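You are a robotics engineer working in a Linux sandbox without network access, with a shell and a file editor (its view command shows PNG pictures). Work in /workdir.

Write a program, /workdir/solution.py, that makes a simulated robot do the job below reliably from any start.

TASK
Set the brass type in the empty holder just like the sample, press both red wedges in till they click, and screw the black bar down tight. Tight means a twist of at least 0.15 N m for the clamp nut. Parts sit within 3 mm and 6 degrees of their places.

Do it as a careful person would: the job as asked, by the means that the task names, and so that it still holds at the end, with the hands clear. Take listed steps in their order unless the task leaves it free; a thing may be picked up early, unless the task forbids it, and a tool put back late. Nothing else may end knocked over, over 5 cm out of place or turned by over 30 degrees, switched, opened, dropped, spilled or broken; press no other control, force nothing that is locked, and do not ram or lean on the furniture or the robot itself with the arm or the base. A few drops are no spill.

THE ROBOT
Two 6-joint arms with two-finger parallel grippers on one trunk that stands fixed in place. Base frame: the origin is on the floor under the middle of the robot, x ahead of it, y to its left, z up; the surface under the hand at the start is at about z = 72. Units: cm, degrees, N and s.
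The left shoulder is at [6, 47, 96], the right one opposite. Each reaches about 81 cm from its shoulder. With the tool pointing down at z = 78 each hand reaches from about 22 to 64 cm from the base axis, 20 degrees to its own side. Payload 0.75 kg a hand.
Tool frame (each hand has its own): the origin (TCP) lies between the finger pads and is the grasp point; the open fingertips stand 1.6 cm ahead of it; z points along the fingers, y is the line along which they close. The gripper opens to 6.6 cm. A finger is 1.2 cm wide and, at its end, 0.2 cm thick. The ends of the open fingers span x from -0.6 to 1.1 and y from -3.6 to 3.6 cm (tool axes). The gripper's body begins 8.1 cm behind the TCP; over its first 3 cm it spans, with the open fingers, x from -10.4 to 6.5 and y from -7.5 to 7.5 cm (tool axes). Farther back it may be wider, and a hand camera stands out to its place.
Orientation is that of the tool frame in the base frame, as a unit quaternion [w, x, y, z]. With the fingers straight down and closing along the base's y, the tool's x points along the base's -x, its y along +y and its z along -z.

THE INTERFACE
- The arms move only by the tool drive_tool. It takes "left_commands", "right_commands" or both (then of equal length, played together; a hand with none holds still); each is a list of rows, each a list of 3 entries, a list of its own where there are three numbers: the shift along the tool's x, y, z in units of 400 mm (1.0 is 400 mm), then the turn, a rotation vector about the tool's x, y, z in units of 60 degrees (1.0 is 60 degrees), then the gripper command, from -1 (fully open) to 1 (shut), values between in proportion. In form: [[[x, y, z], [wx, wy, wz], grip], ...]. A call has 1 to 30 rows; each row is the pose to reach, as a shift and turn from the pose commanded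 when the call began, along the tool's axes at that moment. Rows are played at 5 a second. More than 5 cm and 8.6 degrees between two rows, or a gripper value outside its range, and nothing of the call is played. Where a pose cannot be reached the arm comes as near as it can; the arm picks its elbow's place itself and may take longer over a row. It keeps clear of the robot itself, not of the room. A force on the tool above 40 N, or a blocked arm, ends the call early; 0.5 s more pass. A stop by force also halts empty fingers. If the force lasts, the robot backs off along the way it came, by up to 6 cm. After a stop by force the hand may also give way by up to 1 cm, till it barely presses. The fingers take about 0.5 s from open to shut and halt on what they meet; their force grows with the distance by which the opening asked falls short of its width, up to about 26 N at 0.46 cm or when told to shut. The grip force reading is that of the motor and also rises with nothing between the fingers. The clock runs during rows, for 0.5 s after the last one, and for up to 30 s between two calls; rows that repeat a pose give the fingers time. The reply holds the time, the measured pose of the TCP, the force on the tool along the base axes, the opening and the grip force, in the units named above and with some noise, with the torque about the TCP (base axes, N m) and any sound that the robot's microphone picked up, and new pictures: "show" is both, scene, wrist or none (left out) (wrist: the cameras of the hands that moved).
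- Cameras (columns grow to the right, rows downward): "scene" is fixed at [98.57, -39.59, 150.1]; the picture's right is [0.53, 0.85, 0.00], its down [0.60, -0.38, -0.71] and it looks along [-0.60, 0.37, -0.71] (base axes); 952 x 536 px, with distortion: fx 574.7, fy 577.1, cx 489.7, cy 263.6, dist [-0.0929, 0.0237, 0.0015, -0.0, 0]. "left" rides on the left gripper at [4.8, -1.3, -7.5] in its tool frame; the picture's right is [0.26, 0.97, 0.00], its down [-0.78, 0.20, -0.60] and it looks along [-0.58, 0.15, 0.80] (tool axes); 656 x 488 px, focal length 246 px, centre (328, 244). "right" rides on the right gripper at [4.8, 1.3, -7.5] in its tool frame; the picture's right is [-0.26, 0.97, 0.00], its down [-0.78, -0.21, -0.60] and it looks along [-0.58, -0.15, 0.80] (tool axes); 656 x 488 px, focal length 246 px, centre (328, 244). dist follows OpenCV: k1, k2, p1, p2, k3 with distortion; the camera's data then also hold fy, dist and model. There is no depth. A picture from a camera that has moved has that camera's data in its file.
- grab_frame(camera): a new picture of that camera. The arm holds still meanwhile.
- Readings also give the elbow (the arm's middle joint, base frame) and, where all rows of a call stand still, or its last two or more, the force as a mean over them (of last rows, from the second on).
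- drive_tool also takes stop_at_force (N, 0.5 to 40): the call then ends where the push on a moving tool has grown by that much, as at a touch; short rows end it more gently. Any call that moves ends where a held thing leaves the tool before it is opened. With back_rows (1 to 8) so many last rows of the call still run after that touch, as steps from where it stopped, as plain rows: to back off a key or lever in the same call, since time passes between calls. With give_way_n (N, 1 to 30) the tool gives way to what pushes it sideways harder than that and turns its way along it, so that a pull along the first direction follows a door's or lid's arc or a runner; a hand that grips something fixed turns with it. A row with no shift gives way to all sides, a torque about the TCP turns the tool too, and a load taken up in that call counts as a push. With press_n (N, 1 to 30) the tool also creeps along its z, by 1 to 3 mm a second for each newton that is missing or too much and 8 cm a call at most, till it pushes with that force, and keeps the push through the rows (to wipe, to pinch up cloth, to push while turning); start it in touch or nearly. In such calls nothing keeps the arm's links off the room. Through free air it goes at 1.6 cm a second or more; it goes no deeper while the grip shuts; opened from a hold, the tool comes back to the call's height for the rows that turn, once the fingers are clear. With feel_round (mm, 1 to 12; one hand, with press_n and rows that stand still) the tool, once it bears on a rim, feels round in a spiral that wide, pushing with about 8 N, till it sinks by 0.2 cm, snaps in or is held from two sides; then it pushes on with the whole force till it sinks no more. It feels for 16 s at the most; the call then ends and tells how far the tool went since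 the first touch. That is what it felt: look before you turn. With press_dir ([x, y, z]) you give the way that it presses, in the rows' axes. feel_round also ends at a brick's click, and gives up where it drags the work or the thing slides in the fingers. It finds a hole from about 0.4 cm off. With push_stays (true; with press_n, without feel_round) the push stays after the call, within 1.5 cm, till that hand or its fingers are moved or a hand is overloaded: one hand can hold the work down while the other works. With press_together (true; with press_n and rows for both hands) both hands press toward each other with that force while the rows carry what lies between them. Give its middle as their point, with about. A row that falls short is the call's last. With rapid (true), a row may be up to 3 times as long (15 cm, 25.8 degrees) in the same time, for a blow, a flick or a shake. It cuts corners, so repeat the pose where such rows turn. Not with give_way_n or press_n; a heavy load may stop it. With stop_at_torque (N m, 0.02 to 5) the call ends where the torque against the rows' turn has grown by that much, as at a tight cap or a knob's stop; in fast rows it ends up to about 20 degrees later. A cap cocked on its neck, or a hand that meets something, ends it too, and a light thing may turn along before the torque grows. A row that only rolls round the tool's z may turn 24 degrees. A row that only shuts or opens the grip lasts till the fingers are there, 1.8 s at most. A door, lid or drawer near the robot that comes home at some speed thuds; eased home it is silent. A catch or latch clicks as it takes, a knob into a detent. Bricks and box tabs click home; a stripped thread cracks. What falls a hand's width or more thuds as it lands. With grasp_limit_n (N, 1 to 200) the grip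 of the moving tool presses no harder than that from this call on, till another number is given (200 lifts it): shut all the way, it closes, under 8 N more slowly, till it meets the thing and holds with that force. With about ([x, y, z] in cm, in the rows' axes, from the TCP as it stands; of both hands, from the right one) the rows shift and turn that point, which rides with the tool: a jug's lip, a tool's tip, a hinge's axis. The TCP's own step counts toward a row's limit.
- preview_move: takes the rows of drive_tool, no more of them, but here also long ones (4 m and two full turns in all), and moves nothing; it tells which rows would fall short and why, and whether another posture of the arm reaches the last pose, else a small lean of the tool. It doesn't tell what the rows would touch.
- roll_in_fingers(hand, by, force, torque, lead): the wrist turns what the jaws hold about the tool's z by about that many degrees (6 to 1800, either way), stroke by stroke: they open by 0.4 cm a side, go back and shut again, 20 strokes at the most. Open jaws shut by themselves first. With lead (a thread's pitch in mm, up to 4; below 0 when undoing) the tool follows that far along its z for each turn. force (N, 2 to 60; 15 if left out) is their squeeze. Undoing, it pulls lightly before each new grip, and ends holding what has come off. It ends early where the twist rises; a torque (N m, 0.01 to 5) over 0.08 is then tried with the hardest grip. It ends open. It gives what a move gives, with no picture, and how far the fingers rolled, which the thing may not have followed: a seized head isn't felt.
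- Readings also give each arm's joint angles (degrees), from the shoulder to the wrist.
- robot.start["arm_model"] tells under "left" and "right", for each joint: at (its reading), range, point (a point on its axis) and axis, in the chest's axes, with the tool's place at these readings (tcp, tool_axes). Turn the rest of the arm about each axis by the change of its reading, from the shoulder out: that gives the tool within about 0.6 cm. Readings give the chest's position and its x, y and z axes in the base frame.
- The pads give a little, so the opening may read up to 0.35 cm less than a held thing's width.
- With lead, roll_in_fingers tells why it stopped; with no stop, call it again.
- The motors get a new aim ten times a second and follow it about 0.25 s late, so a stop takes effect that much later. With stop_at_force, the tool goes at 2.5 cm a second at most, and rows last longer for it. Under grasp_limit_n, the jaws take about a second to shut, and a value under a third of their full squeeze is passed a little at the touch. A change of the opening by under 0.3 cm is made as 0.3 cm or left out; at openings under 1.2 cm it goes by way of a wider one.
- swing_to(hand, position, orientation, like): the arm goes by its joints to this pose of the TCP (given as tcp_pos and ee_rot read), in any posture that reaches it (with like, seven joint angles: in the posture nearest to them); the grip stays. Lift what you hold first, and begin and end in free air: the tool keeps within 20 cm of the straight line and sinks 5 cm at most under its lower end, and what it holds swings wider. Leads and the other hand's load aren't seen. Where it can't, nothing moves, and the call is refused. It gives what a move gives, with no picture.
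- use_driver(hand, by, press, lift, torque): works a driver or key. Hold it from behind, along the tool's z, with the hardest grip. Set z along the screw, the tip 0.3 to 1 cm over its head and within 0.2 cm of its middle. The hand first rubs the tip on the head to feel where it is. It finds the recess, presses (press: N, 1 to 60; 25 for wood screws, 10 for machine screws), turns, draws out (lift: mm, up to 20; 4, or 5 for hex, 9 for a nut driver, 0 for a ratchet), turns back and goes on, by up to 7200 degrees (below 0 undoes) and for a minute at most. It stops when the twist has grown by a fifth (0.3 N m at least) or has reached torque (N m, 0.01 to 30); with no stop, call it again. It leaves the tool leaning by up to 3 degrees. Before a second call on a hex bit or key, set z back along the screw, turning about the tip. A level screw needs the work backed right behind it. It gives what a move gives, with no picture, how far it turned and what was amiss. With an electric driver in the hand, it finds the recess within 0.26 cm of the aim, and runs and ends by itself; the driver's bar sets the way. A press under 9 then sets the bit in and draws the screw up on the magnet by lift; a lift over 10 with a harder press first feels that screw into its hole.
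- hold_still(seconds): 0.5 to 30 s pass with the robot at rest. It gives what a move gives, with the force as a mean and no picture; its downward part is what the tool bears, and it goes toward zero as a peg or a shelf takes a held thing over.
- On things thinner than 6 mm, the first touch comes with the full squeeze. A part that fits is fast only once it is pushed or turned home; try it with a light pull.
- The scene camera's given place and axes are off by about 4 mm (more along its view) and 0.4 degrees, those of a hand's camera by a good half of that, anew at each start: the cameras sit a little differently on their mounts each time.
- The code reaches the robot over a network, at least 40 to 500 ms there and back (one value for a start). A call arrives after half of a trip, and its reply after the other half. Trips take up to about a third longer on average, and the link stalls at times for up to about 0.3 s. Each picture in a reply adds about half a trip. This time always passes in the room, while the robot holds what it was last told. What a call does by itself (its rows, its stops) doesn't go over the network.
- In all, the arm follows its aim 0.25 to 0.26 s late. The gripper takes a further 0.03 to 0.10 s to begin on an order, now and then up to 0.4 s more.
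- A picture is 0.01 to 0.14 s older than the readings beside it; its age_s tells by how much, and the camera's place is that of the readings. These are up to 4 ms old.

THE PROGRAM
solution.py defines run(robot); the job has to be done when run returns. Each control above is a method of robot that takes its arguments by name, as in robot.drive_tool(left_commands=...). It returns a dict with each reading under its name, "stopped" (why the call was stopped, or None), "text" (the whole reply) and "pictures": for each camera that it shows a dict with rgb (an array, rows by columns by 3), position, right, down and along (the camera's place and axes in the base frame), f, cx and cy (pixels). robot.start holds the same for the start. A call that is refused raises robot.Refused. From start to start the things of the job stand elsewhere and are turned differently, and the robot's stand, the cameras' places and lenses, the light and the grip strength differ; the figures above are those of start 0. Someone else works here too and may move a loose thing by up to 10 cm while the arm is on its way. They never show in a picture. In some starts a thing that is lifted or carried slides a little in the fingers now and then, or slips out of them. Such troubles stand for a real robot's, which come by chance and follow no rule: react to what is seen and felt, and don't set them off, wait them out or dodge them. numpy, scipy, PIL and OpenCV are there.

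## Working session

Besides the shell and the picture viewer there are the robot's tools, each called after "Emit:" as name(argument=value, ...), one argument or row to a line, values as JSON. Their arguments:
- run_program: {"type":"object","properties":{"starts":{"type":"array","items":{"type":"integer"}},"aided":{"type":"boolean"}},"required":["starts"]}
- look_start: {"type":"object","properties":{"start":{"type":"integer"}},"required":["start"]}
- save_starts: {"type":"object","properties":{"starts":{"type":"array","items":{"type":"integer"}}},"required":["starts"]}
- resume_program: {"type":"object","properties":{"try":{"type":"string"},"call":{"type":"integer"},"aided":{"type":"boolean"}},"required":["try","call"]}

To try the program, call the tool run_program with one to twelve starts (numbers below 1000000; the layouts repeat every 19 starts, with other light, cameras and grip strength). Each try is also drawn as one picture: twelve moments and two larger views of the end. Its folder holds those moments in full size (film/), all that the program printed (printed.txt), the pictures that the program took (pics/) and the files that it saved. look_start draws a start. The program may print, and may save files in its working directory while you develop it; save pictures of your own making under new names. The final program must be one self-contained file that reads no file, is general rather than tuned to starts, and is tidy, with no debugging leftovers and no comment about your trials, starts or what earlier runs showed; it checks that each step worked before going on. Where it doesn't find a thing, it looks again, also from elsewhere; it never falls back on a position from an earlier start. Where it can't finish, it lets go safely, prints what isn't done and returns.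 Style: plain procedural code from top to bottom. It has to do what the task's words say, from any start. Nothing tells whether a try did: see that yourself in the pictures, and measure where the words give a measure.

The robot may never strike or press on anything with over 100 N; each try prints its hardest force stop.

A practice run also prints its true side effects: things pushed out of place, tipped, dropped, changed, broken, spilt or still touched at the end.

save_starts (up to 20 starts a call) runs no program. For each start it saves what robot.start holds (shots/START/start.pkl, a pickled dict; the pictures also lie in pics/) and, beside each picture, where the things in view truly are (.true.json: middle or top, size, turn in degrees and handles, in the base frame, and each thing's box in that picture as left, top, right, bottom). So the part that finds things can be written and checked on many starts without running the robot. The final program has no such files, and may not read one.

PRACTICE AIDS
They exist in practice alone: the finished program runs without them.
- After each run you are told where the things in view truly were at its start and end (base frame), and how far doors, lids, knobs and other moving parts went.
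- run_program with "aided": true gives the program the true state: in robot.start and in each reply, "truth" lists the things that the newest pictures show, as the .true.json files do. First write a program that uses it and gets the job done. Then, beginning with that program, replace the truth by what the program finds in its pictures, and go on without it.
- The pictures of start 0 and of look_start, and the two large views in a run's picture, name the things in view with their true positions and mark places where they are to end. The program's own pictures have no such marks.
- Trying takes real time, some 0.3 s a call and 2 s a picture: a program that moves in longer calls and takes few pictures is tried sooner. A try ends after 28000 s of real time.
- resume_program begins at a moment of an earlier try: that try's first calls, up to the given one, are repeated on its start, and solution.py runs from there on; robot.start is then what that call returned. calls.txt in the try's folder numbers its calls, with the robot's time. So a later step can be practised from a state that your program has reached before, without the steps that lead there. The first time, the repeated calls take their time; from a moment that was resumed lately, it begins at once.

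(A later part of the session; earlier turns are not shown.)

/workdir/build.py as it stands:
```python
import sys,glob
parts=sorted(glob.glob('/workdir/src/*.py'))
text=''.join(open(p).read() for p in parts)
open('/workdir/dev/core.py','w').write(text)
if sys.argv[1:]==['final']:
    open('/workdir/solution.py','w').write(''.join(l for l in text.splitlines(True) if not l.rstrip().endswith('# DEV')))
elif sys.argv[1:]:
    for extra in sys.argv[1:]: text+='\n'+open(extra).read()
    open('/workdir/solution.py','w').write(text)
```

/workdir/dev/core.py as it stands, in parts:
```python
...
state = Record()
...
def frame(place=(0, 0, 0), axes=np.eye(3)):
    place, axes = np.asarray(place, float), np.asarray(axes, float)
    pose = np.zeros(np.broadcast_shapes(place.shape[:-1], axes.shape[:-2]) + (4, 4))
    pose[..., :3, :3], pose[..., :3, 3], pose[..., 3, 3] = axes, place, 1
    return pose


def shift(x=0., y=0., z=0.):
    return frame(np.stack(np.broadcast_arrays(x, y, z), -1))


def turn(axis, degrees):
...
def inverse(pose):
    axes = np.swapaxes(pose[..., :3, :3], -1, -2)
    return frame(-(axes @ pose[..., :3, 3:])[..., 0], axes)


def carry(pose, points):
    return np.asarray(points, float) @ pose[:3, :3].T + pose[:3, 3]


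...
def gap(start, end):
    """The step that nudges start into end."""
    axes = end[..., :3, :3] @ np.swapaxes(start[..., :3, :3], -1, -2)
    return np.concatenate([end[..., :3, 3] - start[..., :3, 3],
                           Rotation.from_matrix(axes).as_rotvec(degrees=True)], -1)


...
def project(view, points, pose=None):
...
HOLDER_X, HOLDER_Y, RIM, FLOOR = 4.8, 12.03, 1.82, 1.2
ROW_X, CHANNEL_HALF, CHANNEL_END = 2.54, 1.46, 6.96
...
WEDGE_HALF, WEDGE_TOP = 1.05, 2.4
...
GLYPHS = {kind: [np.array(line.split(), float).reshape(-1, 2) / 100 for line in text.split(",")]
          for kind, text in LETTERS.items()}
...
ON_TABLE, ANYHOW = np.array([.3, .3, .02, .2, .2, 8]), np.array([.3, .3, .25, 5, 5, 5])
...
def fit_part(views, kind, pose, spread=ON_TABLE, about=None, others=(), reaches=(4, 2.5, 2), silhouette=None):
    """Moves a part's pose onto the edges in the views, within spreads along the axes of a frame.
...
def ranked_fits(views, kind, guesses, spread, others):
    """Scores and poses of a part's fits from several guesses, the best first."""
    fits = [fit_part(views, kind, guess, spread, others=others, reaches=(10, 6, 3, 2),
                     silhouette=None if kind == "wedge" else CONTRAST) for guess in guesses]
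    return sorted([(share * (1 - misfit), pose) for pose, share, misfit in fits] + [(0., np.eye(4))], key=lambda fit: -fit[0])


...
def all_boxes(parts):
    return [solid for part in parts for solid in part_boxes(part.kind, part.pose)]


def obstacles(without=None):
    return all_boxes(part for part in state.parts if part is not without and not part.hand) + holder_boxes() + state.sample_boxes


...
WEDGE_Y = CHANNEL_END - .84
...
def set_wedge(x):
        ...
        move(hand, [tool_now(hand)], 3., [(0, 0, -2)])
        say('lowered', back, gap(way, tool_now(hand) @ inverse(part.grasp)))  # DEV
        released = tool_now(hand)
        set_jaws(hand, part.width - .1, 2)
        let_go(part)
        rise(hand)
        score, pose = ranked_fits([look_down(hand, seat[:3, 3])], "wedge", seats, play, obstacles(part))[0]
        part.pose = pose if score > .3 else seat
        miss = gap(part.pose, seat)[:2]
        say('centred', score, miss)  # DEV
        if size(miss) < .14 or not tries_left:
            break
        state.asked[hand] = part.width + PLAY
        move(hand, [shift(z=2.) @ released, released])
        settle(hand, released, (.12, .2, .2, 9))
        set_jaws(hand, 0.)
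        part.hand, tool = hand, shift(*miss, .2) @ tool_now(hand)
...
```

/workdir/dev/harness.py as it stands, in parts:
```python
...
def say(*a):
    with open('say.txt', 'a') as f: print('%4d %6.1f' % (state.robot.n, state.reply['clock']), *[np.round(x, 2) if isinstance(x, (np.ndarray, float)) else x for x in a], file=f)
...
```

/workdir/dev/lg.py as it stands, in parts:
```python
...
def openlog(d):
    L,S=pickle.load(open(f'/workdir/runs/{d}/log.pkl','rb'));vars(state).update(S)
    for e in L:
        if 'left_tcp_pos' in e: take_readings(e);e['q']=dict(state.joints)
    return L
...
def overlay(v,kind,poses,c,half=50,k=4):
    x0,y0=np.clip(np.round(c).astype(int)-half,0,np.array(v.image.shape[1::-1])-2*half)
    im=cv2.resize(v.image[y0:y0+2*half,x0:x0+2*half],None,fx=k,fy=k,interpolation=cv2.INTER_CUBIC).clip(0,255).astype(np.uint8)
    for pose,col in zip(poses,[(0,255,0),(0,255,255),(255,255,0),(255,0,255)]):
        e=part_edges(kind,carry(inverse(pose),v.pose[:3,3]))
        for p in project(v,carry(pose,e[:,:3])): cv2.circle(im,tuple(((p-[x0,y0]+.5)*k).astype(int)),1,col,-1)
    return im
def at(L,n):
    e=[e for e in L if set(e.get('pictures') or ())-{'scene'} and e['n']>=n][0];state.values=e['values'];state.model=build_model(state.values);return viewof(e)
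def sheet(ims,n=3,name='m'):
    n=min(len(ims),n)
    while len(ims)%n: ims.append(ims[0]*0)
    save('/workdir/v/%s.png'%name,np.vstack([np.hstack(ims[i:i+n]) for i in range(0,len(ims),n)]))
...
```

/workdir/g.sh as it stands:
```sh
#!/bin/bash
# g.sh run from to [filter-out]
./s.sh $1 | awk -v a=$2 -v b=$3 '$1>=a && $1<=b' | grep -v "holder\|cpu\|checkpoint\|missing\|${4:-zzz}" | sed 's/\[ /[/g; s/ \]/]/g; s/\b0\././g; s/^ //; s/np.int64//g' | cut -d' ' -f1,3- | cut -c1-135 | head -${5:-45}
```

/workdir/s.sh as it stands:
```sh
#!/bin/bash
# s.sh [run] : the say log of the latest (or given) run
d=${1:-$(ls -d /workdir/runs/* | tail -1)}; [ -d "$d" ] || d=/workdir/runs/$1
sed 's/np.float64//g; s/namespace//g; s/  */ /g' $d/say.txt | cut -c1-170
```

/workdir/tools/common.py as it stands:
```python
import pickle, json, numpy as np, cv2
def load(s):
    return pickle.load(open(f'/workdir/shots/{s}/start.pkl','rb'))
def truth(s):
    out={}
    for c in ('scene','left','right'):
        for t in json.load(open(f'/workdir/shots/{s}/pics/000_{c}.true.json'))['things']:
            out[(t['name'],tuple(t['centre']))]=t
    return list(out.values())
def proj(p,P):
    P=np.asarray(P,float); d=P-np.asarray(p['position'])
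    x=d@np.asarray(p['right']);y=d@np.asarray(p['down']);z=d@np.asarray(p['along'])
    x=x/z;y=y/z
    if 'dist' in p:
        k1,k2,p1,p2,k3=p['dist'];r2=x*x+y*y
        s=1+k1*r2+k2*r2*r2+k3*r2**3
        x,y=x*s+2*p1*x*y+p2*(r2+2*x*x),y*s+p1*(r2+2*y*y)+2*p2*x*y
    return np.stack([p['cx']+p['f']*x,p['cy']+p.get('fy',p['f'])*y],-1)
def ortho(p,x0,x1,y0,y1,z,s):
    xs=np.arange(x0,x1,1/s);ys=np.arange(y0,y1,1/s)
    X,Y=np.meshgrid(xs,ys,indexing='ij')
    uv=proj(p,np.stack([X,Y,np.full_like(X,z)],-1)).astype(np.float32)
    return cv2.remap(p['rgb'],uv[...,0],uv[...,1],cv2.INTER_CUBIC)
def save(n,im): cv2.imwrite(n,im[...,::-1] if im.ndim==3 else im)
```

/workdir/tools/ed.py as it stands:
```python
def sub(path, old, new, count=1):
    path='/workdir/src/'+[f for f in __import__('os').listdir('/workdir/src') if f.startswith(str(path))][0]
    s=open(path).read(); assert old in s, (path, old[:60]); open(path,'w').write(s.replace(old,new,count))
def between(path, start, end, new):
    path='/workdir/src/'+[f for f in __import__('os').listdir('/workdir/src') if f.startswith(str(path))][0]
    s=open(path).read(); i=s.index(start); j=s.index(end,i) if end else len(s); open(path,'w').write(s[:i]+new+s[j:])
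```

```bash
cd /workdir; cat src/60* src/95*
```

```text
# ---------------------------------------------------------------- moving about and looking

# Loose parts are sought in ZONE. The rest of the bench, behind the work and to its sides, is kept clear of.
ZONE = (-18, 14, -48, 54)
BENCH = [box(np.eye(4), (10.5, -38, 0), (60, -14, 3.2)), box(np.eye(4), (11, -14, 0), (60, 26, 2.6)),
         box(np.eye(4), (8.5, -70, 0), (60, -39, 36)), box(np.eye(4), (18, 33, 0), (60, 70, 60)),
         box(np.eye(4), (26, -70, 0), (60, 70, 60))]
TIP = np.array([.22, 0, 1.75])
PALM = np.vstack([grid(-4, 6.5, -7.5, 7.5, -8.1, 1.5).reshape(-1, 3)[::3], rectangle(-4, 6.5, -7.5, 7.5, -8.1),
                  grid(-10.5, -10.5, -3, 3, -9.5, 1)[0], grid(-11.5, -11.5, -3, 3, -11.6, 1)[0],
                  grid(-7.5, -7.5, -3, 3, -8.8, 1.5)[0], rectangle(-4, 4, -4, 4, -20)])
PARKED = np.array([10, -30, 110, 0, 90, 0.])
TRAVEL_HEIGHT = 6.


def hand_points(opening):
    """Points all over the gripper, in the tool's frame."""
    points = [PALM]
    for side in (-1, 1):
        rings = finger_corners(opening, side)
        rings = np.concatenate([np.linspace(rings[0], rings[1], 8), rings[2:]])
        points += [rings.reshape(-1, 3), ((rings[:, ::2] + rings[:, 1::2]) / 2).reshape(-1, 3)]
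    return np.vstack(points)


def all_boxes(parts):
    return [solid for part in parts for solid in part_boxes(part.kind, part.pose)]


def obstacles(without=None):
    return all_boxes(part for part in state.parts if part is not without and not part.hand) + holder_boxes() + state.sample_boxes


def clearance(poses, points, boxes, enough=1.):
    """For each pose, how far the points that ride on it stay from the table, the bench and the boxes."""
    spots = np.float32(points @ np.swapaxes(poses[:, :3, :3], 1, 2) + poses[:, None, :3, 3])
    least = spots[..., 2].min(1).clip(None, enough)
    low = spots[..., 2] < 5 + enough
    for solids, chosen in ((boxes + BENCH[:2], low), (BENCH[2:], spots[..., 0] > 8 - enough)):
        owners, (x, y, z) = np.nonzero(chosen)[0], spots[chosen].T.copy()
        for pose, half in solids:
            span = abs(pose[:3, :3]) @ half + enough
            near = np.flatnonzero((abs(y - pose[1, 3]) < span[1]) & (abs(x - pose[0, 3]) < span[0]))
            beyond = abs((np.c_[x[near], y[near], z[near]] - pose[:3, 3]) @ pose[:3, :3]) - half
            np.minimum.at(least, owners[near], size(beyond.clip(0)) + beyond.max(1).clip(None, 0))
    return least


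def tool_now(hand):
    return tool_pose(hand, state.joints[hand])


def held_by(hand):
    return next((part for part in state.parts if part.hand == hand), None)


def riding_points(hand):
    part = held_by(hand)
    points = hand_points(state.opening[hand])
    return np.vstack([points, carry(inverse(part.grasp), part_corners(part.kind))]) if part else points


def move(hand, tools, speed=8., forces=(), **options):
    """Moves the tool straight through true poses, pushing at each with a force (N) if given."""
    corners, line, pushes = [tool_now(hand)] + list(tools), [], []
    forces = np.vstack([np.zeros(3), *forces, np.zeros((len(tools) - len(forces), 3))])
    for i in range(len(tools)):
        step = gap(corners[i], corners[i + 1])
        count = int(max(size(step[:3]), size(step[3:]) / 6)) + 1
        line += list(nudged(corners[i], np.arange(1, count + 1)[:, None] / count * step))
        pushes += list(np.linspace(forces[i], forces[i + 1], count + 1)[1:])
    joints = joints_for(hand, np.array(line))
    if joint_room(joints[-1]) < -2:
        raise Trouble("a pose is out of reach")
    path = [q + COMPLIANCE * np.degrees(push @ jacobian(q, TIP)[:3]) / 100
            for q, push in zip(joints, pushes) if joint_room(q) >= -2]
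    return follow(hand, path, speed, **options)


def ease(hand):
    """Takes the push off a hand and leaves it where it is."""
    play(hand, [state.joints[hand] - SAG * weight_torques(hand, state.joints[hand])])


def settle(hand, tool, within=(.2, .2, .2, 9), point=TIP, tries=4):
    """Moves on toward a pose till a point of the tool is near enough to its place, and its yaw too."""
    goal, extra, last = tool @ frame(point), np.zeros(6), np.zeros(6)
    for _ in range(tries):
        miss = gap(tool_now(hand) @ frame(point), goal)
        if (abs(miss[[0, 1, 2, 5]]) < within).all():
            break
        extra, last = np.where(miss * last > .01, extra + .5 * miss, extra / 2).clip(-.3, .3), miss
        move(hand, [nudged(goal, extra) @ frame(np.negative(point))])
    say('settled', _, gap(goal, tool_now(hand) @ frame(point))[[0, 1, 2, 5]])  # DEV


def set_jaws(hand, opening, rows=3):
    state.asked[hand] = float(np.clip(opening, 0, FULL_OPENING))
    play(hand, [state.aim[hand]] * rows)


def rise(hand, speed=8.):
    """Lifts the hand and what it holds straight up, above everything on the table."""
    tool = tool_now(hand)
    height = TRAVEL_HEIGHT - carry(tool, riding_points(hand))[:, 2].min()
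    if height > .7:
        joints = joints_for(hand, shift(z=np.linspace(0, height, 6)[1:]) @ tool)
        for i in np.flatnonzero(joint_room(joints) < 0):
            joints[i] = (joints[i - 1] if i else state.joints[hand]) - [0, height / 5, 0, 0, 0, 0]
        follow(hand, joints, speed)


def travel(hand, goal):
    """Takes a hand through free air to joint readings, a part without tipping it. The other hand gets out of the way."""
    other = HANDS[hand == "left"]
    if goal is not PARKED and abs(state.joints[other] - PARKED).max() > 8:
        travel(other, PARKED)
    rise(hand)
    path, points = np.linspace(state.joints[hand], goal, 17), riding_points(hand)
    step = gap(tool_now(hand), tool_pose(hand, goal))
    for way_round in (1 - 360 / max(size(step[3:]), 1), 1) if held_by(hand) else ():
        level = joints_for(hand, nudged(tool_now(hand), np.linspace(0, step * np.repeat((1, way_round), 3), 17)))
        if joint_room(level[1:-1]).min() > 0 and abs(np.diff(level, axis=0)).max() < 35:
            path = level
    for _ in range(60):
        tools = tool_pose(hand, path[1:-1])
        low = (points @ tools[:, 2, :3].T + tools[:, 2, 3]).min(0) < TRAVEL_HEIGHT + np.minimum(
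            2, .08 * abs(goal - path[0]).max()) * np.sin(np.arange(1, 16) * np.pi / 16) - .5
        tight = low | (clearance(tools, points, [], 2.) < 2) | (joint_room(path[1:-1]) < -1)
        if not tight.any():
            break
        path[1:-1, 1] -= np.convolve(tight, [.3, .7, .3], "same").clip(0, 1) * .7
    follow(hand, path[1:], 22., rest=2)


def sight_holder(view, near):
    """Moves a view's pose so that it is exact near a point of the holder, if enough of that shows."""
    others = all_boxes(state.parts)
    pose, share, _ = fit_part([view], "holder", np.eye(4), np.array([.25, .25, .2, .4, .4, .4]), frame(near), others, (12, 7, 4, 2))
    say('holder', share, gap(frame(near), pose @ frame(near)))  # DEV
    if share > .8:
        view.pose = exact = inverse(pose) @ view.pose
        if sight_camera(view, ((3, 2),), others):
            calibrate()
        view.pose = exact


def look_down(hand, near):
    """Opens a hand and takes its picture, made exact near a point of the holder."""
    if state.asked[hand] < FULL_OPENING:
        set_jaws(hand, FULL_OPENING, 2)
    view = snap(hand)
    sight_holder(view, near)
    return view


def look(points, weights, distance, favour=lambda eyes: 1):
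    """Takes the picture that shows most of the weighted points. Gives it, and how well it shows each."""
    best, count, random = (0, None), 1500, state.random
    for hand in HANDS:
        mount = state.model.arms[hand].mount
        tools = (turn(2, random.uniform(-180, 180, count)) @ turn(1, 180 - random.uniform(0, 45, count))
                 @ turn(2, random.uniform(-180, 180, count)))
        rays = np.c_[random.uniform(-.4, .4, count), random.uniform(-.65, -.45, count), np.ones(count)]
        aimed = carry(mount, rays / size(rays)[:, None] * distance)
        targets = points[random.choice(len(points), count, p=weights / weights.sum())]
        tools[:, :3, 3] = targets - (tools[:, :3, :3] @ aimed[..., None])[..., 0]
        joints, riding = joints_for(hand, tools), riding_points(hand)
        usable = (joint_room(joints) > 4) & ((riding @ tools[:, 2, :3].T + tools[:, 2, 3]).min(0) > TRAVEL_HEIGHT - .5)
        usable[usable] = clearance(tools[usable], riding, [], 2.5) > 2.4
        cameras, joints = tools[usable] @ mount, joints[usable]
        rays = points - cameras[:, None, :3, 3]
        x, y, z = np.moveaxis(rays @ cameras[:, :3, :3], -1, 0)
        shown = (abs(x) < 1.15 * z) & (y > -.88 * z) & (y < -.3 * z)
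        shown = shown * np.clip((-rays[..., 2] / size(rays) - .55) / .3, 0, 1) * np.clip(3.6 - 2.3 * size(rays) / distance, 0, 1)
        effort = abs(joints - state.joints[hand]).max(1, initial=0) + 60 * (abs(state.joints[hand] - PARKED).max() < 8)
        scores = shown @ weights * favour(cameras[:, :3, 3]) / (1 + effort / 500)
        if scores.max(initial=0) > best[0]:
            best = (scores.max(), hand, joints[scores.argmax()], shown[scores.argmax()])
    if not best[0]:
        raise Trouble("no camera can be brought to see the place")
    travel(*best[1:3])
    view = snap(best[1])
    if sight_camera(view, ((8, 0), (3, 3), (3, 2)), all_boxes(state.parts) + state.sample_boxes):
        calibrate()
    return view, best[3]


def unlike(views, place, eyes):
    """How far the eyes' lines of sight to a place are from those of some views."""
    apart = [size(unit(eyes - place) - unit(view.pose[:3, 3] - place)) for view in views]
    return np.min([np.full(len(eyes), .7)] + apart, 0)


def look_closely(place, views, others):
    """Takes a picture of a place, past the other things and from another side than some views."""
    view = look(place[None], np.ones(1), 16, lambda eyes: unlike(views, place, eyes) * np.where(behind(place, eyes, others, .1), .2, 1))[0]
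    if (abs(place[:2]) < (HOLDER_X + 2, HOLDER_Y + 2)).all():
        sight_holder(view, place)
    return view


# ---------------------------------------------------------------- knowing where the parts are

def middle(part):
    return carry(part.pose, centre_of(part.kind))


def beside_holder(part):
    return size((abs(middle(part)[:2]) - (HOLDER_X, HOLDER_Y)).clip(0))


def part_room(part, step=np.eye(4)):
    """How far a part stays from the table and the other things, once it is moved by a step."""
    points = np.vstack([np.linspace(a, b, 7) for a, b in itertools.combinations(part_corners(part.kind), 2)])
    return clearance((step @ part.pose)[None], points, obstacles(part))[0]


def in_full_sight(view, part):
    points = carry(part.pose, np.r_[part_corners(part.kind), [(0, 0, 1)]])
    eye, top = view.pose[:3, 3], points[:, 2] > points[:, 2].mean()
    return (in_sight(view, project(view, points), 12).all() and size(points[-1] - eye) < min(27, 1.5 * eye[2])
            and not behind(eye, points[top], obstacles(part)).any())


def take_stock(view, zone=ZONE):
    """Brings the list of loose parts up to date with a view."""
    fixed = holder_boxes() + state.sample_boxes + [
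        solid for part in state.parts if part.placed or part.hand for solid in part_boxes(part.kind, part.pose)]
    finds = spot_faces(view, list(GLYPHS), 0, zone, fixed) + spot_faces(view, ["nut"], 0, zone, fixed)
    finds += spot_wedges(view, zone, fixed) + spot_bar(view, ZONE, fixed)
    finds = [find for find in finds if beside_holder(find) > .6]
    loose = [part for part in state.parts if not (part.placed or part.hand) and beside_holder(part) > 0]
    for find in finds:
        find.worth = find.match / size(middle(find) - view.pose[:3, 3])
        same = [part for part in loose if size(middle(part) - middle(find)) < 1.4 or part.kind == find.kind == "bar"]
        part = same[0] if same else Record(**vars(find), hand=None, placed=False, up=np.zeros(3))
        if not same:
            state.parts.append(part)
        elif find.worth > part.worth or size(middle(part) - middle(find)) > .5:
            vars(part).update(vars(find))
        if part.kind == "wedge":
            part.up = part.pose[:3, 2] * (part.pose[:3, 2] @ (part.up + which_way_up(view, find.pose, fixed)))
            part.pose = part.pose @ UPSIDE_DOWN if part.pose[:3, 2] @ part.up < 0 else part.pose
    for part in loose:
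        if all(size(middle(part) - middle(find)) > 1.4 for find in finds) and in_full_sight(view, part):
            if fit_part([view], part.kind, part.pose, others=obstacles(part))[1] < .6:
                state.parts = [other for other in state.parts if other is not part]


def missing():
    return state.wanted - Counter(part.kind for part in state.parts)


def stray_places(view):
    """Where a view shows the colour of a missing part, or a nut on the holder, with no known part there."""
    known = all_boxes(state.parts) + state.sample_boxes + BENCH[:2]
    marks = [box(shift(x, 6.15, FLOOR), (-1, -.75, 0), (1, .75, .01)) for x in (-ROW_X, ROW_X)]
    zone, places = np.add(ZONE, (2.5, -2.5, 0, 0)), []
    for kind in {"flower" if kind in GLYPHS else kind for kind in missing()} - {"bar"}:
        hidden = covered(view, known + (holder_boxes() if kind == "nut" else marks))
        places += blots(view, tint(view, kind) * (1 - hidden), zone, .3)
    for level in (RIM, RIM + BAR_TOP, FLOOR + GLYPH_TOP) if "nut" in missing() else ():
        finds = spot_faces(view, ["nut"], level, (-7, 7, -14, 14))
        places += [middle(find) for find in finds if all(size(middle(find) - middle(part)) > 1.5 for part in state.parts)]
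    return places


def seek_stray(place):
    """Looks at a place from three sides, for a missing part that has toppled or fallen onto something."""
    views, fits, place = [], [], place + (0, 0, 1)
    while missing() and len(views) < 3:
        views.append(look_closely(place, views, obstacles()))
        take_stock(views[-1])
    for kind in missing():
        part = Record(kind=kind, pose=frame(place - centre_of(kind)), hand=None, placed=False, up=np.zeros(3), worth=1.)
        for _ in range(2):
            start = middle(part)
            score, part.pose = locate_stray(views, kind, start, all_boxes(state.parts) + state.sample_boxes, holder_boxes())
            if size(middle(part) - start) < 2:
                break
        say('stray', kind, place, float(score), gap(np.eye(4), part.pose), float(part_room(part)))  # DEV
        if score > .3 and all(size(middle(part) - middle(other)) > 1.2 for other in state.parts):
            fits.append((score, part))
    if fits:
        part = max(fits, key=lambda fit: fit[0])[1]
        if part.kind in ("nut", "wedge") and part.pose[2, 2] < -.7:
            part.pose = part.pose @ shift(z=2 * centre_of(part.kind)[2]) @ turn(1, 180)
        state.parts.append(part)
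        state.last_seen = middle(part)


def survey(near=None):
    """Looks over the table, first near a place if one is given, till every part is accounted for."""
    points = grid(ZONE[0] + 3, ZONE[1] - 4, ZONE[2] + 5, ZONE[3] - 6, 2., 2.5).reshape(-1, 3)
    weights = np.ones(len(points)) if near is None else .02 + np.exp(-(size(points - near * (1, 1, 0)) / 10)**2)
    tried = []
    for count in range(24):
        if not missing():
            return
        say('missing', *missing())  # DEV
        view, shown = look(points, weights, 23)
        weights *= 1 - .9 * shown
        take_stock(view)
        places = stray_places(view) if near is not None or count > 7 else []
        if near is not None and count % 6 == 2:
            places, tried = places + [near.clip(None, (99, 99, 2))], []
        for place in places:
            if missing() and all(size(place - old) > 2.5 for old in tried):
                seek_stray(place)
                tried.append(place)
    if missing():
        raise Trouble("not to be found: " + ", ".join(missing()))


# ---------------------------------------------------------------- the job

def get_bearings(robot):
    """Finds the holder and the sample, and takes the first measure of the arms' errors."""
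    begin(robot)
    state.parts, state.slots, state.wanted, state.rows_in_doubt = [], [], Counter(), False
    state.random, state.last_seen, state.last_pose = np.random.default_rng(0), None, np.eye(4)
    _, state.sample = spot_holder(state.scene, np.eye(4), True)
    state.sample_boxes = [box(state.sample, (-5.3, -12.6, 0), (5.3, 12.6, 1.9)),
                          box(state.sample, (-4.1, -11.8, 0), (4.1, 11.8, 4.6))]
    for hand in HANDS:
        sight_camera(make_view(robot.start["pictures"][hand], hand), ((22, 0), (5, 0), (3, 3)))
    calibrate()
    reset_aims()


def find_everything():
    state.slots = state.slots or read_sample()
    state.wanted = Counter([slot.kind for slot in state.slots] + ["wedge", "wedge", "bar", "nut", "nut"])
    survey()


def make_room():
    """Moves parts away from the holder that the fingers could not get at once the rows are filled."""
    rows = [solid for slot in state.slots for solid in part_boxes(slot.kind, leaning(slot, 0, slot.y))]

    def hemmed_in(part):
        if part.kind == "bar" or beside_holder(part) > 8:
            return False
        return taking_costs(part, grasps(part.kind), boxes=obstacles(part) + rows).min() > max(
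            3, taking_costs(part, grasps(part.kind)).min().clip(None, 9) + .5)

    for _ in range(10):
        plans = [(plan_grasp(part, lambda hand, tools, widths: np.zeros(len(tools)), direct=False), part)
                 for part in state.parts if hemmed_in(part)]
        plan, part = min(plans, key=lambda pair: pair[0].cost, default=(None, None))
        if not plan or not np.isfinite(plan.cost):
            return
        if take(part, plan):
            put_down(part, plan.stop)


def attempt(step, *arguments):
    """Does a step; where it goes wrong, frees the hands, finds what was lost and tries again."""
    for tries_left in range(5, -1, -1):
        try:
            if tries_left < 5:
                free_hands()
                survey(state.last_seen)
            return step(*arguments)
        except (Trouble, state.robot.Refused) as trouble:
            say('TROUBLE', str(trouble)[:150])  # DEV
            if not tries_left or "not to be found" in str(trouble):
                raise


def job_steps():
    yield "finding the parts", find_everything
    yield "making room", make_room
    for count, slot in enumerate(state.slots, 1):
        yield "setting the " + slot.kind, functools.partial(fill_rows, count)
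    for x in (ROW_X, -ROW_X):
        yield "pressing a wedge in", functools.partial(set_wedge, x)
    yield "laying the bar on", set_bar
    for y in (-STUD_Y, STUD_Y):
        yield "screwing a nut down", functools.partial(screw_nut, y)


def clear_hands():
    free_hands()
    for hand in HANDS:
        travel(hand, PARKED)


def run(robot):
    get_bearings(robot)
    steps = job_steps()
    for name, step in steps:
        try:
            attempt(step)
        except (Trouble, robot.Refused) as trouble:
            print(f"Not done: {name} ({trouble}), and what follows it:", ", ".join(name for name, _ in steps))
    try:
        attempt(clear_hands)
    except (Trouble, robot.Refused) as trouble:
        print(f"Not done: taking the hands clear ({trouble})")
```

```bash
cd /workdir; ls runs | tail -8; ./s.sh 037_start1 | grep -n "centred\|lowered\|packed\|settled\|press\|way " | tail -50 | cut -c1-130; cat dev/t56.py
```

```text
036_start12
036_start17
036_start18
036_start8
037_start1
037_start13
037_start17
037_start5
327: 603 1390.4 settled 0 [ 0.02 -0.01 0.12 0.09]
328: 604 1391.9 settled 0 [-0.24 -0.02 -0.28 0.22]
329: 605 1393.4 settled 0 [-0.24 -0.03 -0.18 0.13]
339: 617 1428.4 settled 0 [-0.08 -0.02 0.18 0.3 ]
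342: 621 1437.3 way 14 [ 0. -10.2 4.5 0. 0. -60. ] 1.19
344: 623 1441.3 settled 1 [-0.02 -0.02 0.05 0.12]
345: 625 1444.3 settled 1 [ 0.04 -0.03 0.02 0.07]
346: 626 1445.8 settled 1 [-0.04 0.04 0. 0.15]
347: 627 1447.4 settled 0 [-0.03 0.05 0.16 0.2 ]
348: 628 1448.8 settled 0 [0.07 0.09 0.23 0.31]
349: 629 1450.3 settled 0 [ 0.02 0.1 0.11 -0.01]
355: 639 1472.2 settled 1 [ 0.09 -0.12 0.08 0.04]
357: 644 1488.2 settled 1 [ 0.03 -0.12 -0.02 -0.23]
359: 650 1505.5 settled 2 [ 0.12 -0.08 0.12 -0.19]
361: 655 1521.3 settled 1 [ 0.15 -0.12 0.17 -0.28]
363: 661 1538.5 settled 2 [-0.09 -0.21 -0.19 -0.04]
365: 666 1554.7 settled 1 [-0.08 -0.25 -0.12 -0.28]
367: 673 1573.5 settled 3 [ 0.09 -0.02 0.16 0.06]
369: 678 1589.8 settled 1 [-0.14 -0.15 -0.19 -0.05]
371: 684 1607.7 settled 2 [-0.09 -0.14 -0.15 -0.15]
373: 689 1623.3 settled 1 [-0.04 -0.16 -0.03 -0.28]
375: 695 1640.9 settled 2 [-0.03 -0.18 -0.09 -0.17]
377: 701 1658.3 settled 2 [-0.05 -0.05 0. -0.03]
379: 707 1675.5 settled 2 [-0.03 -0.16 -0.14 -0.14]
381: 712 1691.3 settled 1 [-0.01 -0.15 -0.07 -0.06]
383: 717 1707.9 settled 1 [ 0.07 -0.23 -0.04 -0.1 ]
385: 723 1716.7 settled 0 [-0.07 -0.12 -0.06 -0. ]
391: 733 1743.8 settled 0 [ 0.03 -0.13 0.06 0.09]
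394: 737 1751.4 way 18 [ 0. 10.2 4.5 0. 0. -0. ] 1.34
396: 742 1759.9 settled 3 [-0.03 0.22 -0.14 0.13]
397: 743 1761.4 settled 1 [-0.05 0.04 0.03 -0.02]
398: 744 1762.9 settled 1 [ 0.03 0.06 0.1 -0.28]
399: 745 1764.6 settled 0 [ 0.03 -0.02 0.13 -0.11]
400: 746 1766.1 settled 0 [ 0.04 -0.07 0.12 -0.19]
401: 747 1767.7 settled 0 [ 0.01 -0.07 0.13 -0.08]
407: 757 1786.6 settled 2 [ 0.11 -0.09 0.07 -0.01]
409: 761 1801.0 settled 0 [-0.04 0.01 -0.15 -0.21]
411: 765 1815.9 settled 0 [-0.09 -0.05 -0.15 -0.2 ]
413: 769 1830.5 settled 0 [-0.09 0.05 -0.19 0.08]
415: 773 1845.4 settled 0 [-0.16 0.02 -0.11 -0.11]
417: 777 1860.2 settled 0 [ 0.06 -0.12 -0.04 -0.07]
419: 781 1875.0 settled 0 [-0.01 0.02 -0.15 -0.34]
421: 785 1889.7 settled 0 [-0.02 -0.06 -0.12 -0.14]
423: 789 1904.4 settled 0 [-0.14 -0.06 -0.13 -0.15]
425: 793 1918.4 settled 0 [-0.01 -0.06 -0.13 -0.26]
427: 797 1933.1 settled 0 [-0.06 -0.03 -0.06 -0.12]
429: 801 1947.5 settled 0 [ 0. -0.08 0.08 -0.08]
431: 805 1961.9 settled 0 [-0.04 0.02 -0.08 0.11]
433: 809 1976.9 settled 0 [-0.04 0.01 -0.11 0.02]
435: 815 1991.8 settled 0 [-0.05 0.06 -0.18 -0.02]
from lg import *
import re
ims=[]
for s in (8,10,12,17,18):
    run='036_start%d'%s; L=openlog(run); lines=open(f'/workdir/runs/{run}/say.txt').read().split('\n')
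    state.parts=[p for p in state.parts if p.kind in GLYPHS]
    k=0
    for i,l in enumerate(lines):
        if 'STEP 13' in l: x=ROW_X
        if 'STEP 14' in l: x=-ROW_X
        if 'lowered' in l:
            n=int(l.split()[0]); v=at(L,n); 
            core.say=lambda *a:None
            pose,share,_=fit_part([v],'holder',np.eye(4),np.array([.25,.25,.2,.4,.4,.4]),frame((x,6,3)),all_boxes(state.parts),(12,7,4,2)); v.pose=inverse(pose)@v.pose
            seat=shift(x,WEDGE_Y,FLOOR)@turn(2,90)
            sc,p=ranked_fits([v],'wedge',[shift(d)@seat for d in (-.3,0,.3)],ANYHOW*[1,1,.5,.6,.6,.6],obstacles())[0]
            np_=len([m for m in lines[i+1:i+30] if ' press ' in m and 'snap' not in m and int(m.split()[0])<n+25])
            print(s,n,x,l[l.index('lowered'):].replace('  ',' '),'| %.2f'%sc,carry(p,(0,0,WEDGE_TOP))-carry(seat,(0,0,WEDGE_TOP)),np_)
            ims.append(overlay(v,'wedge',[p],project(v,carry(seat,(0,0,1))),45,3))
sheet(ims,4)
```

```bash
cd /workdir; for s in 1 5; do ./s.sh 037_start$s | grep "centred\|lowered\|packed\|press \|STEP 1[34]\|TROUBLE" | cut -c1-110 | sed 's/\b0\././g'; done | head -70; cat dev/lg.py
```

```text
 49 125.1 TROUBLE dropped
 82 202.6 TROUBLE dropped
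 188 474.7 TROUBLE dropped
 222 550.5 TROUBLE dropped
 290 730.7 TROUBLE dropped
 359 888.1 STEP 13 pressing a wedge in
 370 919.5 packed [-.17 -.15 .9 .32 .33 -.18]
 372 922.7 lowered .15 [-.04 .06 -.05 .09 -.17 .07]
 377 931.2 centred .63 [.02 .28]
 388 949.2 lowered .15 [-.36 .06 .09 -.11 -.17 .05]
 393 957.2 centred .6 [.38 .28]
 404 975.3 lowered .15 [-.02 .17 .46 -.22 -.32 -.12]
 409 983.5 centred .61 [.02 .32]
 420 1001.2 lowered .15 [ .11 .35 .76 -.26 -.69 -.05]
 425 1009.2 centred .53 [-.04 .36]
 431 1022.7 press 3 [-.02 .06 -.06] [. .] 53.29 
 432 1024.4 press 7 [-.21 .07 -.14] [ .16 -.4 ] 53.3 
 433 1026.3 press 11 [-.15 .14 -.15] [ 1.61 -.87] 53.26 
 434 1028.2 press 15 [-.14 .12 -.16] [ 2.69 -1.83] 53.27 
 435 1030.4 press 18 [-.06 .12 -.21] [ 3.7 -2.67] 53.33 snap
 437 1033.7 STEP 14 pressing a wedge in
 458 1086.1 TROUBLE dropped
 475 1130.0 packed [-.13 -.21 .89 .13 -.12 -.13]
 477 1133.2 lowered .15 [-.11 .03 -.13 -.06 -. .11]
 482 1142.1 centred .63 [.11 .28]
 490 1155.5 lowered .15 [-.15 .13 .14 -.72 -.2 -.01]
 495 1163.7 centred .58 [-. .31]
 504 1178.4 lowered .15 [-.12 .22 .42 -.81 -.73 -.36]
 509 1186.4 centred .56 [-.02 .36]
 518 1200.9 lowered .15 [-.13 .56 .64 -.94 -.85 -.11]
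 523 1208.9 centred .37 [-.02 .34]
 529 1222.4 press 3 [-.12 .11 -.06] [. .] 50.7 
 530 1224.1 press 7 [-.1 .08 -.08] [ .86 -.8 ] 50.94 
 531 1226.0 press 11 [-. .01 -.13] [ 1.55 -1.34] 50.93 
 532 1227.9 press 15 [-. .17 -.14] [ 1.55 -1.39] 50.83 
 533 1229.9 press 18 [-.04 .11 -.19] [ 1.57 -2.58] 50.85 snap
 571 1300.6 TROUBLE dropped
 71 150.5 TROUBLE dropped
 157 328.2 TROUBLE dropped
 206 434.9 TROUBLE dropped
 286 615.9 TROUBLE dropped
 310 663.2 STEP 13 pressing a wedge in
 326 698.4 TROUBLE dropped
 354 765.9 packed [-.13 -.17 .9 .23 .1 -.16]
 356 768.6 lowered .15 [-.01 .01 -.19 .32 -.22 .02]
 361 776.0 centred .66 [.07 .24]
 369 787.3 lowered .15 [-.04 .1 -.08 .43 -.77 -.28]
 374 795.1 centred .54 [.01 .26]
 379 802.6 lowered .15 [-.04 .26 .05 .25 -1.28 -.04]
 384 809.7 centred .61 [.11 .28]
 390 818.5 lowered .15 [-.02 .44 .19 -.08 -1.57 -.02]
 395 825.7 centred .54 [-.09 .33]
 400 836.2 press 3 [-. .04 -.03] [. .] 53.38 
 401 837.9 press 7 [-.23 .02 -.13] [ .03 -.3 ] 53.36 
 402 839.6 press 11 [-.02 .11 -.13] [ 1.67 -.43] 53.36 
 403 841.3 press 15 [-.07 .13 -.21] [ 1.84 -1.22] 53.37 snap
 405 844.0 STEP 14 pressing a wedge in
 425 891.1 packed [-.12 -.16 .99 .17 .06 -.22]
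 427 893.9 lowered .15 [ .02 .05 -.02 .08 -.13 -.02]
 432 902.0 centred .61 [-.03 .29]
 443 917.3 lowered .15 [-.2 .15 .18 -.03 -.05 .04]
 448 925.7 centred .53 [-.06 .3 ]
 452 931.7 lowered .15 [-.05 .42 .17 -.04 -.56 .28]
 457 938.8 centred .58 [-.04 .32]
 461 944.9 lowered .15 [-.02 .66 .27 -.05 -.91 .29]
 466 952.3 centred .3 [-.07 .32]
 472 964.2 press 3 [ .04 .09 -.1 ] [. .] 52.33 
 473 965.7 press 7 [-.03 .1 -.12] [-.26 -.6 ] 52.32 
 474 967.4 press 11 [-.05 .11 -.12] [-.04 -1.3 ] 52.3 
 475 969.1 press 15 [-.08 .14 -.15] [ .33 -2.07] 52.45 
import sys,pickle,time; sys.path[:0]=['/workdir/dev','/workdir/tools']
from core import *; import core
from common import save
np.set_printoptions(linewidth=200,suppress=True,precision=2)
def openlog(d):
    L,S=pickle.load(open(f'/workdir/runs/{d}/log.pkl','rb'));vars(state).update(S)
    for e in L:
        if 'left_tcp_pos' in e: take_readings(e);e['q']=dict(state.joints)
    return L
def viewof(e,h=None,model=True):
    h=h or [c for c in e['pictures'] if c!='scene'][0];p=dict(e['pictures'][h]);p['rgb']=cv2.imdecode(p['rgb'],1)
    if h=='scene':
        v=make_view(p);v.pose=state.model.scene;return v
    take_readings(e);state.load=dict(e['load']);return make_view(p,h)
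def overlay(v,kind,poses,c,half=50,k=4):
    x0,y0=np.clip(np.round(c).astype(int)-half,0,np.array(v.image.shape[1::-1])-2*half)
    im=cv2.resize(v.image[y0:y0+2*half,x0:x0+2*half],None,fx=k,fy=k,interpolation=cv2.INTER_CUBIC).clip(0,255).astype(np.uint8)
    for pose,col in zip(poses,[(0,255,0),(0,255,255),(255,255,0),(255,0,255)]):
        e=part_edges(kind,carry(inverse(pose),v.pose[:3,3]))
        for p in project(v,carry(pose,e[:,:3])): cv2.circle(im,tuple(((p-[x0,y0]+.5)*k).astype(int)),1,col,-1)
    return im
def at(L,n):
    e=[e for e in L if set(e.get('pictures') or ())-{'scene'} and e['n']>=n][0];state.values=e['values'];state.model=build_model(state.values);return viewof(e)
def sheet(ims,n=3,name='m'):
    n=min(len(ims),n)
    while len(ims)%n: ims.append(ims[0]*0)
    save('/workdir/v/%s.png'%name,np.vstack([np.hstack(ims[i:i+n]) for i in range(0,len(ims),n)]))
def cp(run,name): return pickle.load(open(f'/workdir/runs/{run}/cp_{name}.pkl','rb'))
```

```bash
cd /workdir; python build.py; cat > dev/t63.py <<'E'
from lg import *
import re
ims=[]
for run in ('037_start1','037_start5'):
    L=openlog(run); lines=open(f'/workdir/runs/{run}/say.txt').read().split('\n')
    state.parts=[p for p in state.parts if p.kind in GLYPHS]
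    first=False
    for i,l in enumerate(lines):
        if 'STEP 13' in l: x=ROW_X
        if 'STEP 14' in l: x=-ROW_X
        if 'packed' in l: first=True
        if 'lowered' in l and first:
            first=False
            n=int(l.split()[0]); v=at(L,n); 
            core.say=lambda *a:None
            pose,share,_=fit_part([v],'holder',np.eye(4),np.array([.25,.25,.2,.4,.4,.4]),frame((x,6,3)),all_boxes(state.parts),(12,7,4,2)); v.pose=inverse(pose)@v.pose
            seat=shift(x,WEDGE_Y,FLOOR)@turn(2,90)
            ps=[]
            for sp in ((.2,.1,.08,2,2,2),ANYHOW*[1,1,.5,.6,.6,.6]):
                sc,p=ranked_fits([v],'wedge',[shift(d)@seat for d in (-.3,0,.3)],sp,obstacles())[0]
                print(run,n,x,'| %.2f'%sc,gap(seat,p),carry(p,(0,0,WEDGE_TOP))-carry(seat,(0,0,WEDGE_TOP))); ps.append(p)
            ims.append(overlay(v,'wedge',ps+[seat],project(v,carry(seat,(0,0,1))),45,5))
sheet(ims,2)
E
cd dev; python t63.py; python t56.py | cut -c1-150; python t63.py >/dev/null; grep -n "WEDGE_TOP\|\"wedge\"" ../src/50* | head -12
```

```text
037_start1 372 2.54 | 0.62 [ 0.   -0.28  0.03 -6.13 -0.63 -0.51] [-0.02 -0.03  0.02]
037_start1 372 2.54 | 0.64 [-0.   -0.31  0.03 -7.04 -0.64 -0.6 ] [-0.03 -0.02  0.01]
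037_start1 477 -2.54 | 0.63 [-0.11 -0.28  0.01 -6.25  1.54  1.28] [-0.05 -0.02 -0.01]
037_start1 477 -2.54 | 0.76 [-0.09 -0.32 -0.01 -7.35  0.99  1.05] [-0.05 -0.01 -0.03]
037_start5 356 2.54 | 0.66 [-0.04 -0.24  0.01 -5.39  0.89  0.18] [ 0.   -0.01  0.  ]
037_start5 356 2.54 | 0.68 [ 0.03 -0.27 -0.   -6.18 -0.43 -0.28] [ 0.01 -0.01 -0.02]
037_start5 427 -2.54 | 0.60 [ 0.01 -0.29  0.03 -6.15 -0.8  -0.37] [-0.02 -0.03  0.02]
037_start5 427 -2.54 | 0.66 [ 0.02 -0.32  0.02 -7.12 -0.89 -0.43] [-0.02 -0.02 -0.  ]
8 261 2.54 lowered 0.15 [ 0.01 -0.07 0.12 -0.28 -0.4 -0.39] | 0.90 [ 0.    0.01 -0.08] 4
8 400 -2.54 lowered 0.15 [-0.03 -0.16 0.29 -0.69 -0.18 -0. ] | 0.72 [-0.2  -0.11 -0.09] 12
8 494 -2.54 lowered 0.15 [-0.08 0.06 -0.06 -0.09 0.04 0.46] | 0.88 [ 0.04  0.02 -0.12] 3
10 249 2.54 lowered 0.15 [-0.04 0.02 -0.22 0.17 0.16 0.05] | 0.74 [ 0.03  0.01 -0.13] 5
10 287 -2.54 lowered 0.15 [-0.11 0.01 -0.2  0.25 -0.21 -0.21] | 0.72 [ 0.01 -0.   -0.14] 4
12 362 2.54 lowered 0.15 [-0.05 -0.03 -0.11 -0.07 0.1  0.11] | 0.68 [ 0.05 -0.   -0.11] 4
12 399 -2.54 lowered 0.15 [-0.08 -0.02 -0.19 0.34 0.06 -0.11] | 0.79 [ 0.04 -0.   -0.11] 3
17 352 2.54 lowered 0.15 [-0.07 0.07 -0.06 0.22 -0.06 -0.23] | 0.64 [ 0.04 -0.   -0.14] 4
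17 397 -2.54 lowered 0.15 [-0.04 0.03 -0.15 0.13 0.04 -0.1 ] | 0.64 [ 0.04  0.01 -0.11] 3
18 366 2.54 lowered 0.15 [-0.06 -0.11 -0.1  0.03 0.02 0.01] | 0.35 [ 0.29 -0.14 -0.03] 12
18 435 -2.54 lowered 0.15 [-0.24 -0.01 -0.4  0.41 0.09 -0.34] | 0.55 [-0.35  0.04 -0.15] 12
18 523 -2.54 lowered 0.15 [ 0.05 0.03 -0.24 0.01 -0.23 0.23] | 0.60 [0.03 0.05 0.02] 3
6:WIDTH = {"K": 2.1, "E": 1.8, "P": 1.9, "S": 2., "W": 2.7, "A": 2.3, "R": 2.2, "M": 2.4, "flower": 2.5, "wedge": 1.6}
8:WEDGE_HALF, WEDGE_TOP = 1.05, 2.4
30:SOLIDS["wedge"] = [((-WIDTH["wedge"] / 2, -WEDGE_HALF, 0), (WIDTH["wedge"] / 2, WEDGE_HALF, WEDGE_TOP))]
36:UPSIDE_DOWN = shift(z=WEDGE_TOP) @ turn(1, 180)
61:    if kind == "wedge":
62:        half = [(.63, 0), (.79, .45), (.79, WEDGE_TOP)]
124:                     silhouette=None if kind == "wedge" else CONTRAST) for guess in guesses]
220:    if kind == "wedge":
241:    colour, finds = tint(view, "wedge") * (1 - covered(view, others)), []
248:        for rest in resting_poses("wedge")[:3]:
252:                score = likeness(window, draw_boxes(np.zeros((2 * half + 1,) * 2, np.uint8), view, part_boxes("wedge", pose), corner))
258:                pose, share, _ = fit_part([view], "wedge", best[1], others=others, reaches=(3, 2, 2))
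```

View /workdir/v/m.png

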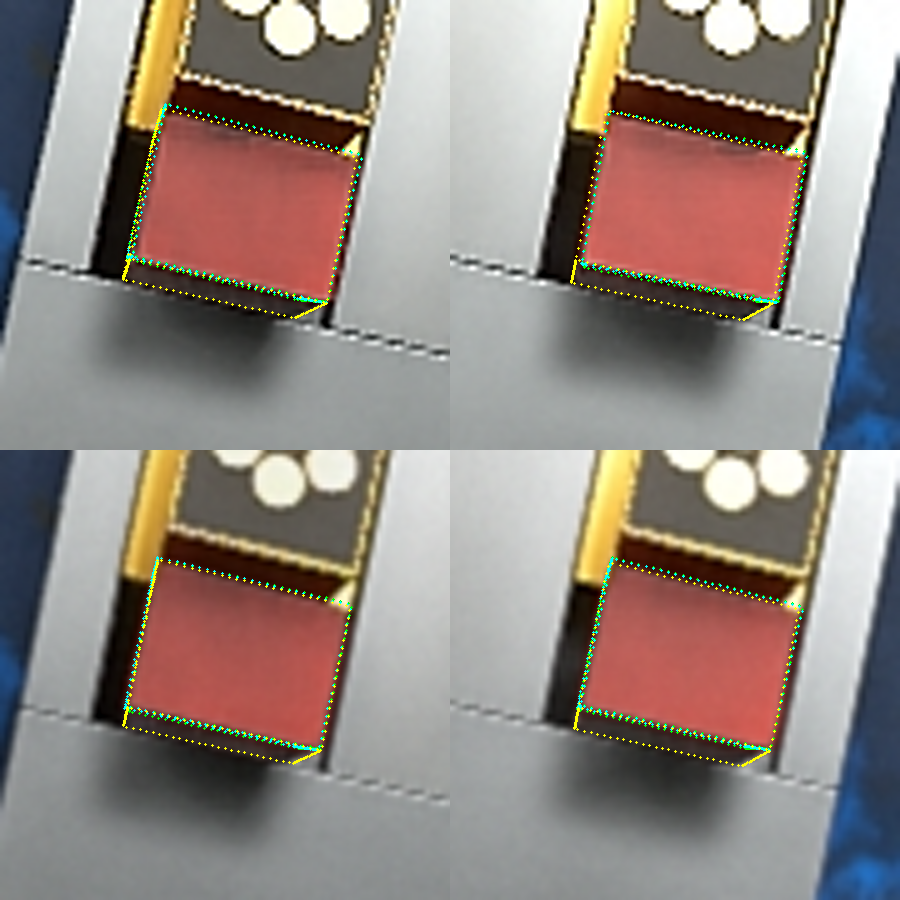

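```bash
cd /workdir/tools; python - <<'E'
from ed import *
sub(80,"miss = gap(part.pose, seat)[:2]","miss = (carry(seat, (0, 0, WEDGE_TOP)) - carry(part.pose, (0, 0, WEDGE_TOP)))[:2]")
E
cd ..; ./g.sh 037_start13 190 513 "settled\|stray\|inspected\|down \|slid" 90
```

```text
194 in hand P .59 1.94 [-.04 . .04 .1 -.32 -.09]
197 plan P right 9.39 [-12.99 11.81 . -. -. -90.] tilt 37.5 w 2.0 False
207 TROUBLE stopped in row 6 (right hand): the held thing left the tool; the commanded pose is now the measured one
220 rows in doubt
220 plan P left 21.64 [-9.17 9.7 .87 -110.77 -24.56 -115.71] tilt 16.13 w 2.0 [-13. 13.55 .95 69.28 -69.28 69.28]
226 TROUBLE the fingers missed the P
239 rows in doubt
239 plan P left 20.11 [-8.57 8.66 .9 -110.29 -27.12 -113.14] tilt 18.61 w 2.0 [-13. 13.55 .95 69.28 -69.28 69.28]
249 in hand P .4 1.94 [-.21 .03 .36 -.04 -.27 -.55]
252 plan P left 14.08 [-13.07 13.64 .95 69.28 -69.28 69.28] tilt .0 w 2.0 [-13. 13.55 .95 69.28 -69.28 69.28]
259 in hand P .78 1.94 [.02 .01 .08 -.39 -.07 .05]
262 plan P left 14.08 [-12.93 13.7 .95 69.28 -69.28 69.28] tilt .0 w 2.0 [-13. 13.55 .95 69.28 -69.28 69.28]
269 in hand P .84 1.94 [-.02 . .11 -.4 -.01 -.05]
272 plan P left 14.09 [-12.86 13.5 .95 69.28 -69.28 69.28] tilt .0 w 2.0 [-13. 13.55 .95 69.28 -69.28 69.28]
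279 in hand P .79 1.94 [-.02 . .07 -.25 -.04 .09]
282 plan P left 14.09 [-12.99 13.56 .95 69.28 -69.28 69.28] tilt .0 w 2.0 [-13. 13.55 .95 69.28 -69.28 69.28]
289 in hand P .81 1.94 [-.03 .01 .09 -.28 -.09 -.13]
292 plan P left 14.09 [-12.99 13.54 .95 69.28 -69.28 69.28] tilt .0 w 2.0 [-13. 13.55 .95 69.28 -69.28 69.28]
299 in hand P .85 1.94 [.11 . .08 -.39 -.11 .16]
302 plan P left 14.08 [-12.92 13.67 .95 69.28 -69.28 69.28] tilt .0 w 2.0 [-13. 13.55 .95 69.28 -69.28 69.28]
310 in hand P .75 1.94 [-.02 . .07 -.39 -.06 .24]
313 plan P left 14.08 [-12.94 13.63 .95 69.28 -69.28 69.28] tilt .0 w 2.0 [-13. 13.55 .95 69.28 -69.28 69.28]
321 in hand P .77 1.94 [-.01 .01 .1 -.36 -.09 -.13]
324 plan P left 14.08 [-12.99 13.64 .95 69.28 -69.28 69.28] tilt .0 w 2.0 [-13. 13.55 .95 69.28 -69.28 69.28]
333 TROUBLE stopped in row 5 (left hand): the held thing left the tool; the commanded pose is now the measured one
345 rows in doubt
345 plan P left 14.09 [-12.56 13.61 .95 67.2 -70.22 67.97] tilt .47 w 2.0 [-13. 13.55 .95 69.28 -69.28 69.28]
352 in hand P .79 1.94 [-.01 . .09 -.49 -.1 -.06]
355 plan P left 14.09 [-12.98 13.62 .95 69.28 -69.28 69.28] tilt .0 w 2.0 [-13. 13.55 .95 69.28 -69.28 69.28]
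362 in hand P .85 1.94 [-.03 . .08 -.54 -.11 .12]
365 plan P left 14.09 [-13. 13.65 .95 69.28 -69.28 69.28] tilt .0 w 2.0 [-13. 13.55 .95 69.28 -69.28 69.28]
372 in hand P .81 1.94 [-.01 .01 .05 -.19 -.07 -.01]
375 plan P left 14.1 [-12.97 13.5 .95 69.28 -69.28 69.28] tilt .0 w 2.0 [-13. 13.55 .95 69.28 -69.28 69.28]
382 in hand P .78 1.94 [. . .09 -.34 -.06 .18]
385 plan P left 14.09 [-13.02 13.57 .95 69.28 -69.28 69.28] tilt .0 w 2.0 [-13. 13.55 .95 69.28 -69.28 69.28]
392 in hand P .8 1.94 [.02 .01 .1 -.34 -.07 .13]
395 plan P left 14.09 [-13.03 13.6 .95 69.28 -69.28 69.28] tilt .0 w 2.0 [-13. 13.55 .95 69.28 -69.28 69.28]
402 in hand P .79 1.94 [-.03 . .09 -.25 -.05 .04]
405 plan P left 14.09 [-13.02 13.52 .95 69.28 -69.28 69.28] tilt .0 w 2.0 [-13. 13.55 .95 69.28 -69.28 69.28]
412 in hand P .81 1.94 [.04 . .08 -.41 .01 .13]
415 plan P left 14.09 [-13.03 13.65 .95 69.28 -69.28 69.28] tilt .0 w 2.0 [-13. 13.55 .95 69.28 -69.28 69.28]
422 in hand P .77 1.94 [.14 .01 .07 -.35 -.1 .08]
425 plan P left 14.09 [-13.03 13.58 .95 69.28 -69.28 69.28] tilt .0 w 2.0 [-13. 13.55 .95 69.28 -69.28 69.28]
432 in hand P .8 1.94 [.11 .01 .07 -.39 -. .02]
435 plan P left 14.09 [-13.01 13.51 .95 69.28 -69.28 69.28] tilt .0 w 2.0 [-13. 13.55 .95 69.28 -69.28 69.28]
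442 in hand P .76 1.94 [-.02 .01 .1 -.3 -.11 .14]
445 plan P left 14.09 [-13.06 13.57 .95 69.28 -69.28 69.28] tilt .0 w 2.0 [-13. 13.55 .95 69.28 -69.28 69.28]
453 in hand P .79 1.94 [-.01 .01 .11 -.39 -.08 -.38]
456 plan P left 14.09 [-12.97 13.61 .95 69.28 -69.28 69.28] tilt .0 w 2.0 [-13. 13.55 .95 69.28 -69.28 69.28]
463 in hand P .79 1.94 [-.01 .01 .11 -.4 -. .41]
466 plan P left 14.09 [-13. 13.63 .95 69.28 -69.28 69.28] tilt .0 w 2.0 [-13. 13.55 .95 69.28 -69.28 69.28]
473 in hand P .8 1.94 [.01 .01 .07 -.42 -.13 -.11]
476 plan P left 14.09 [-12.99 13.6 .95 69.28 -69.28 69.28] tilt .0 w 2.0 [-13. 13.55 .95 69.28 -69.28 69.28]
483 TROUBLE stopped in row 6 (left hand): the held thing left the tool; the commanded pose is now the measured one
495 rows in doubt
495 plan P right 15.84 [-12.61 14.69 .84 81.31 58.22 -75.88] tilt 52.85 w 2.0 [-9. -6. . . . -30.]
505 in hand P .21 1.97 [-.22 .02 -.05 -1.54 .04 .47]
505 TROUBLE the P is not in the hand as it should be
```

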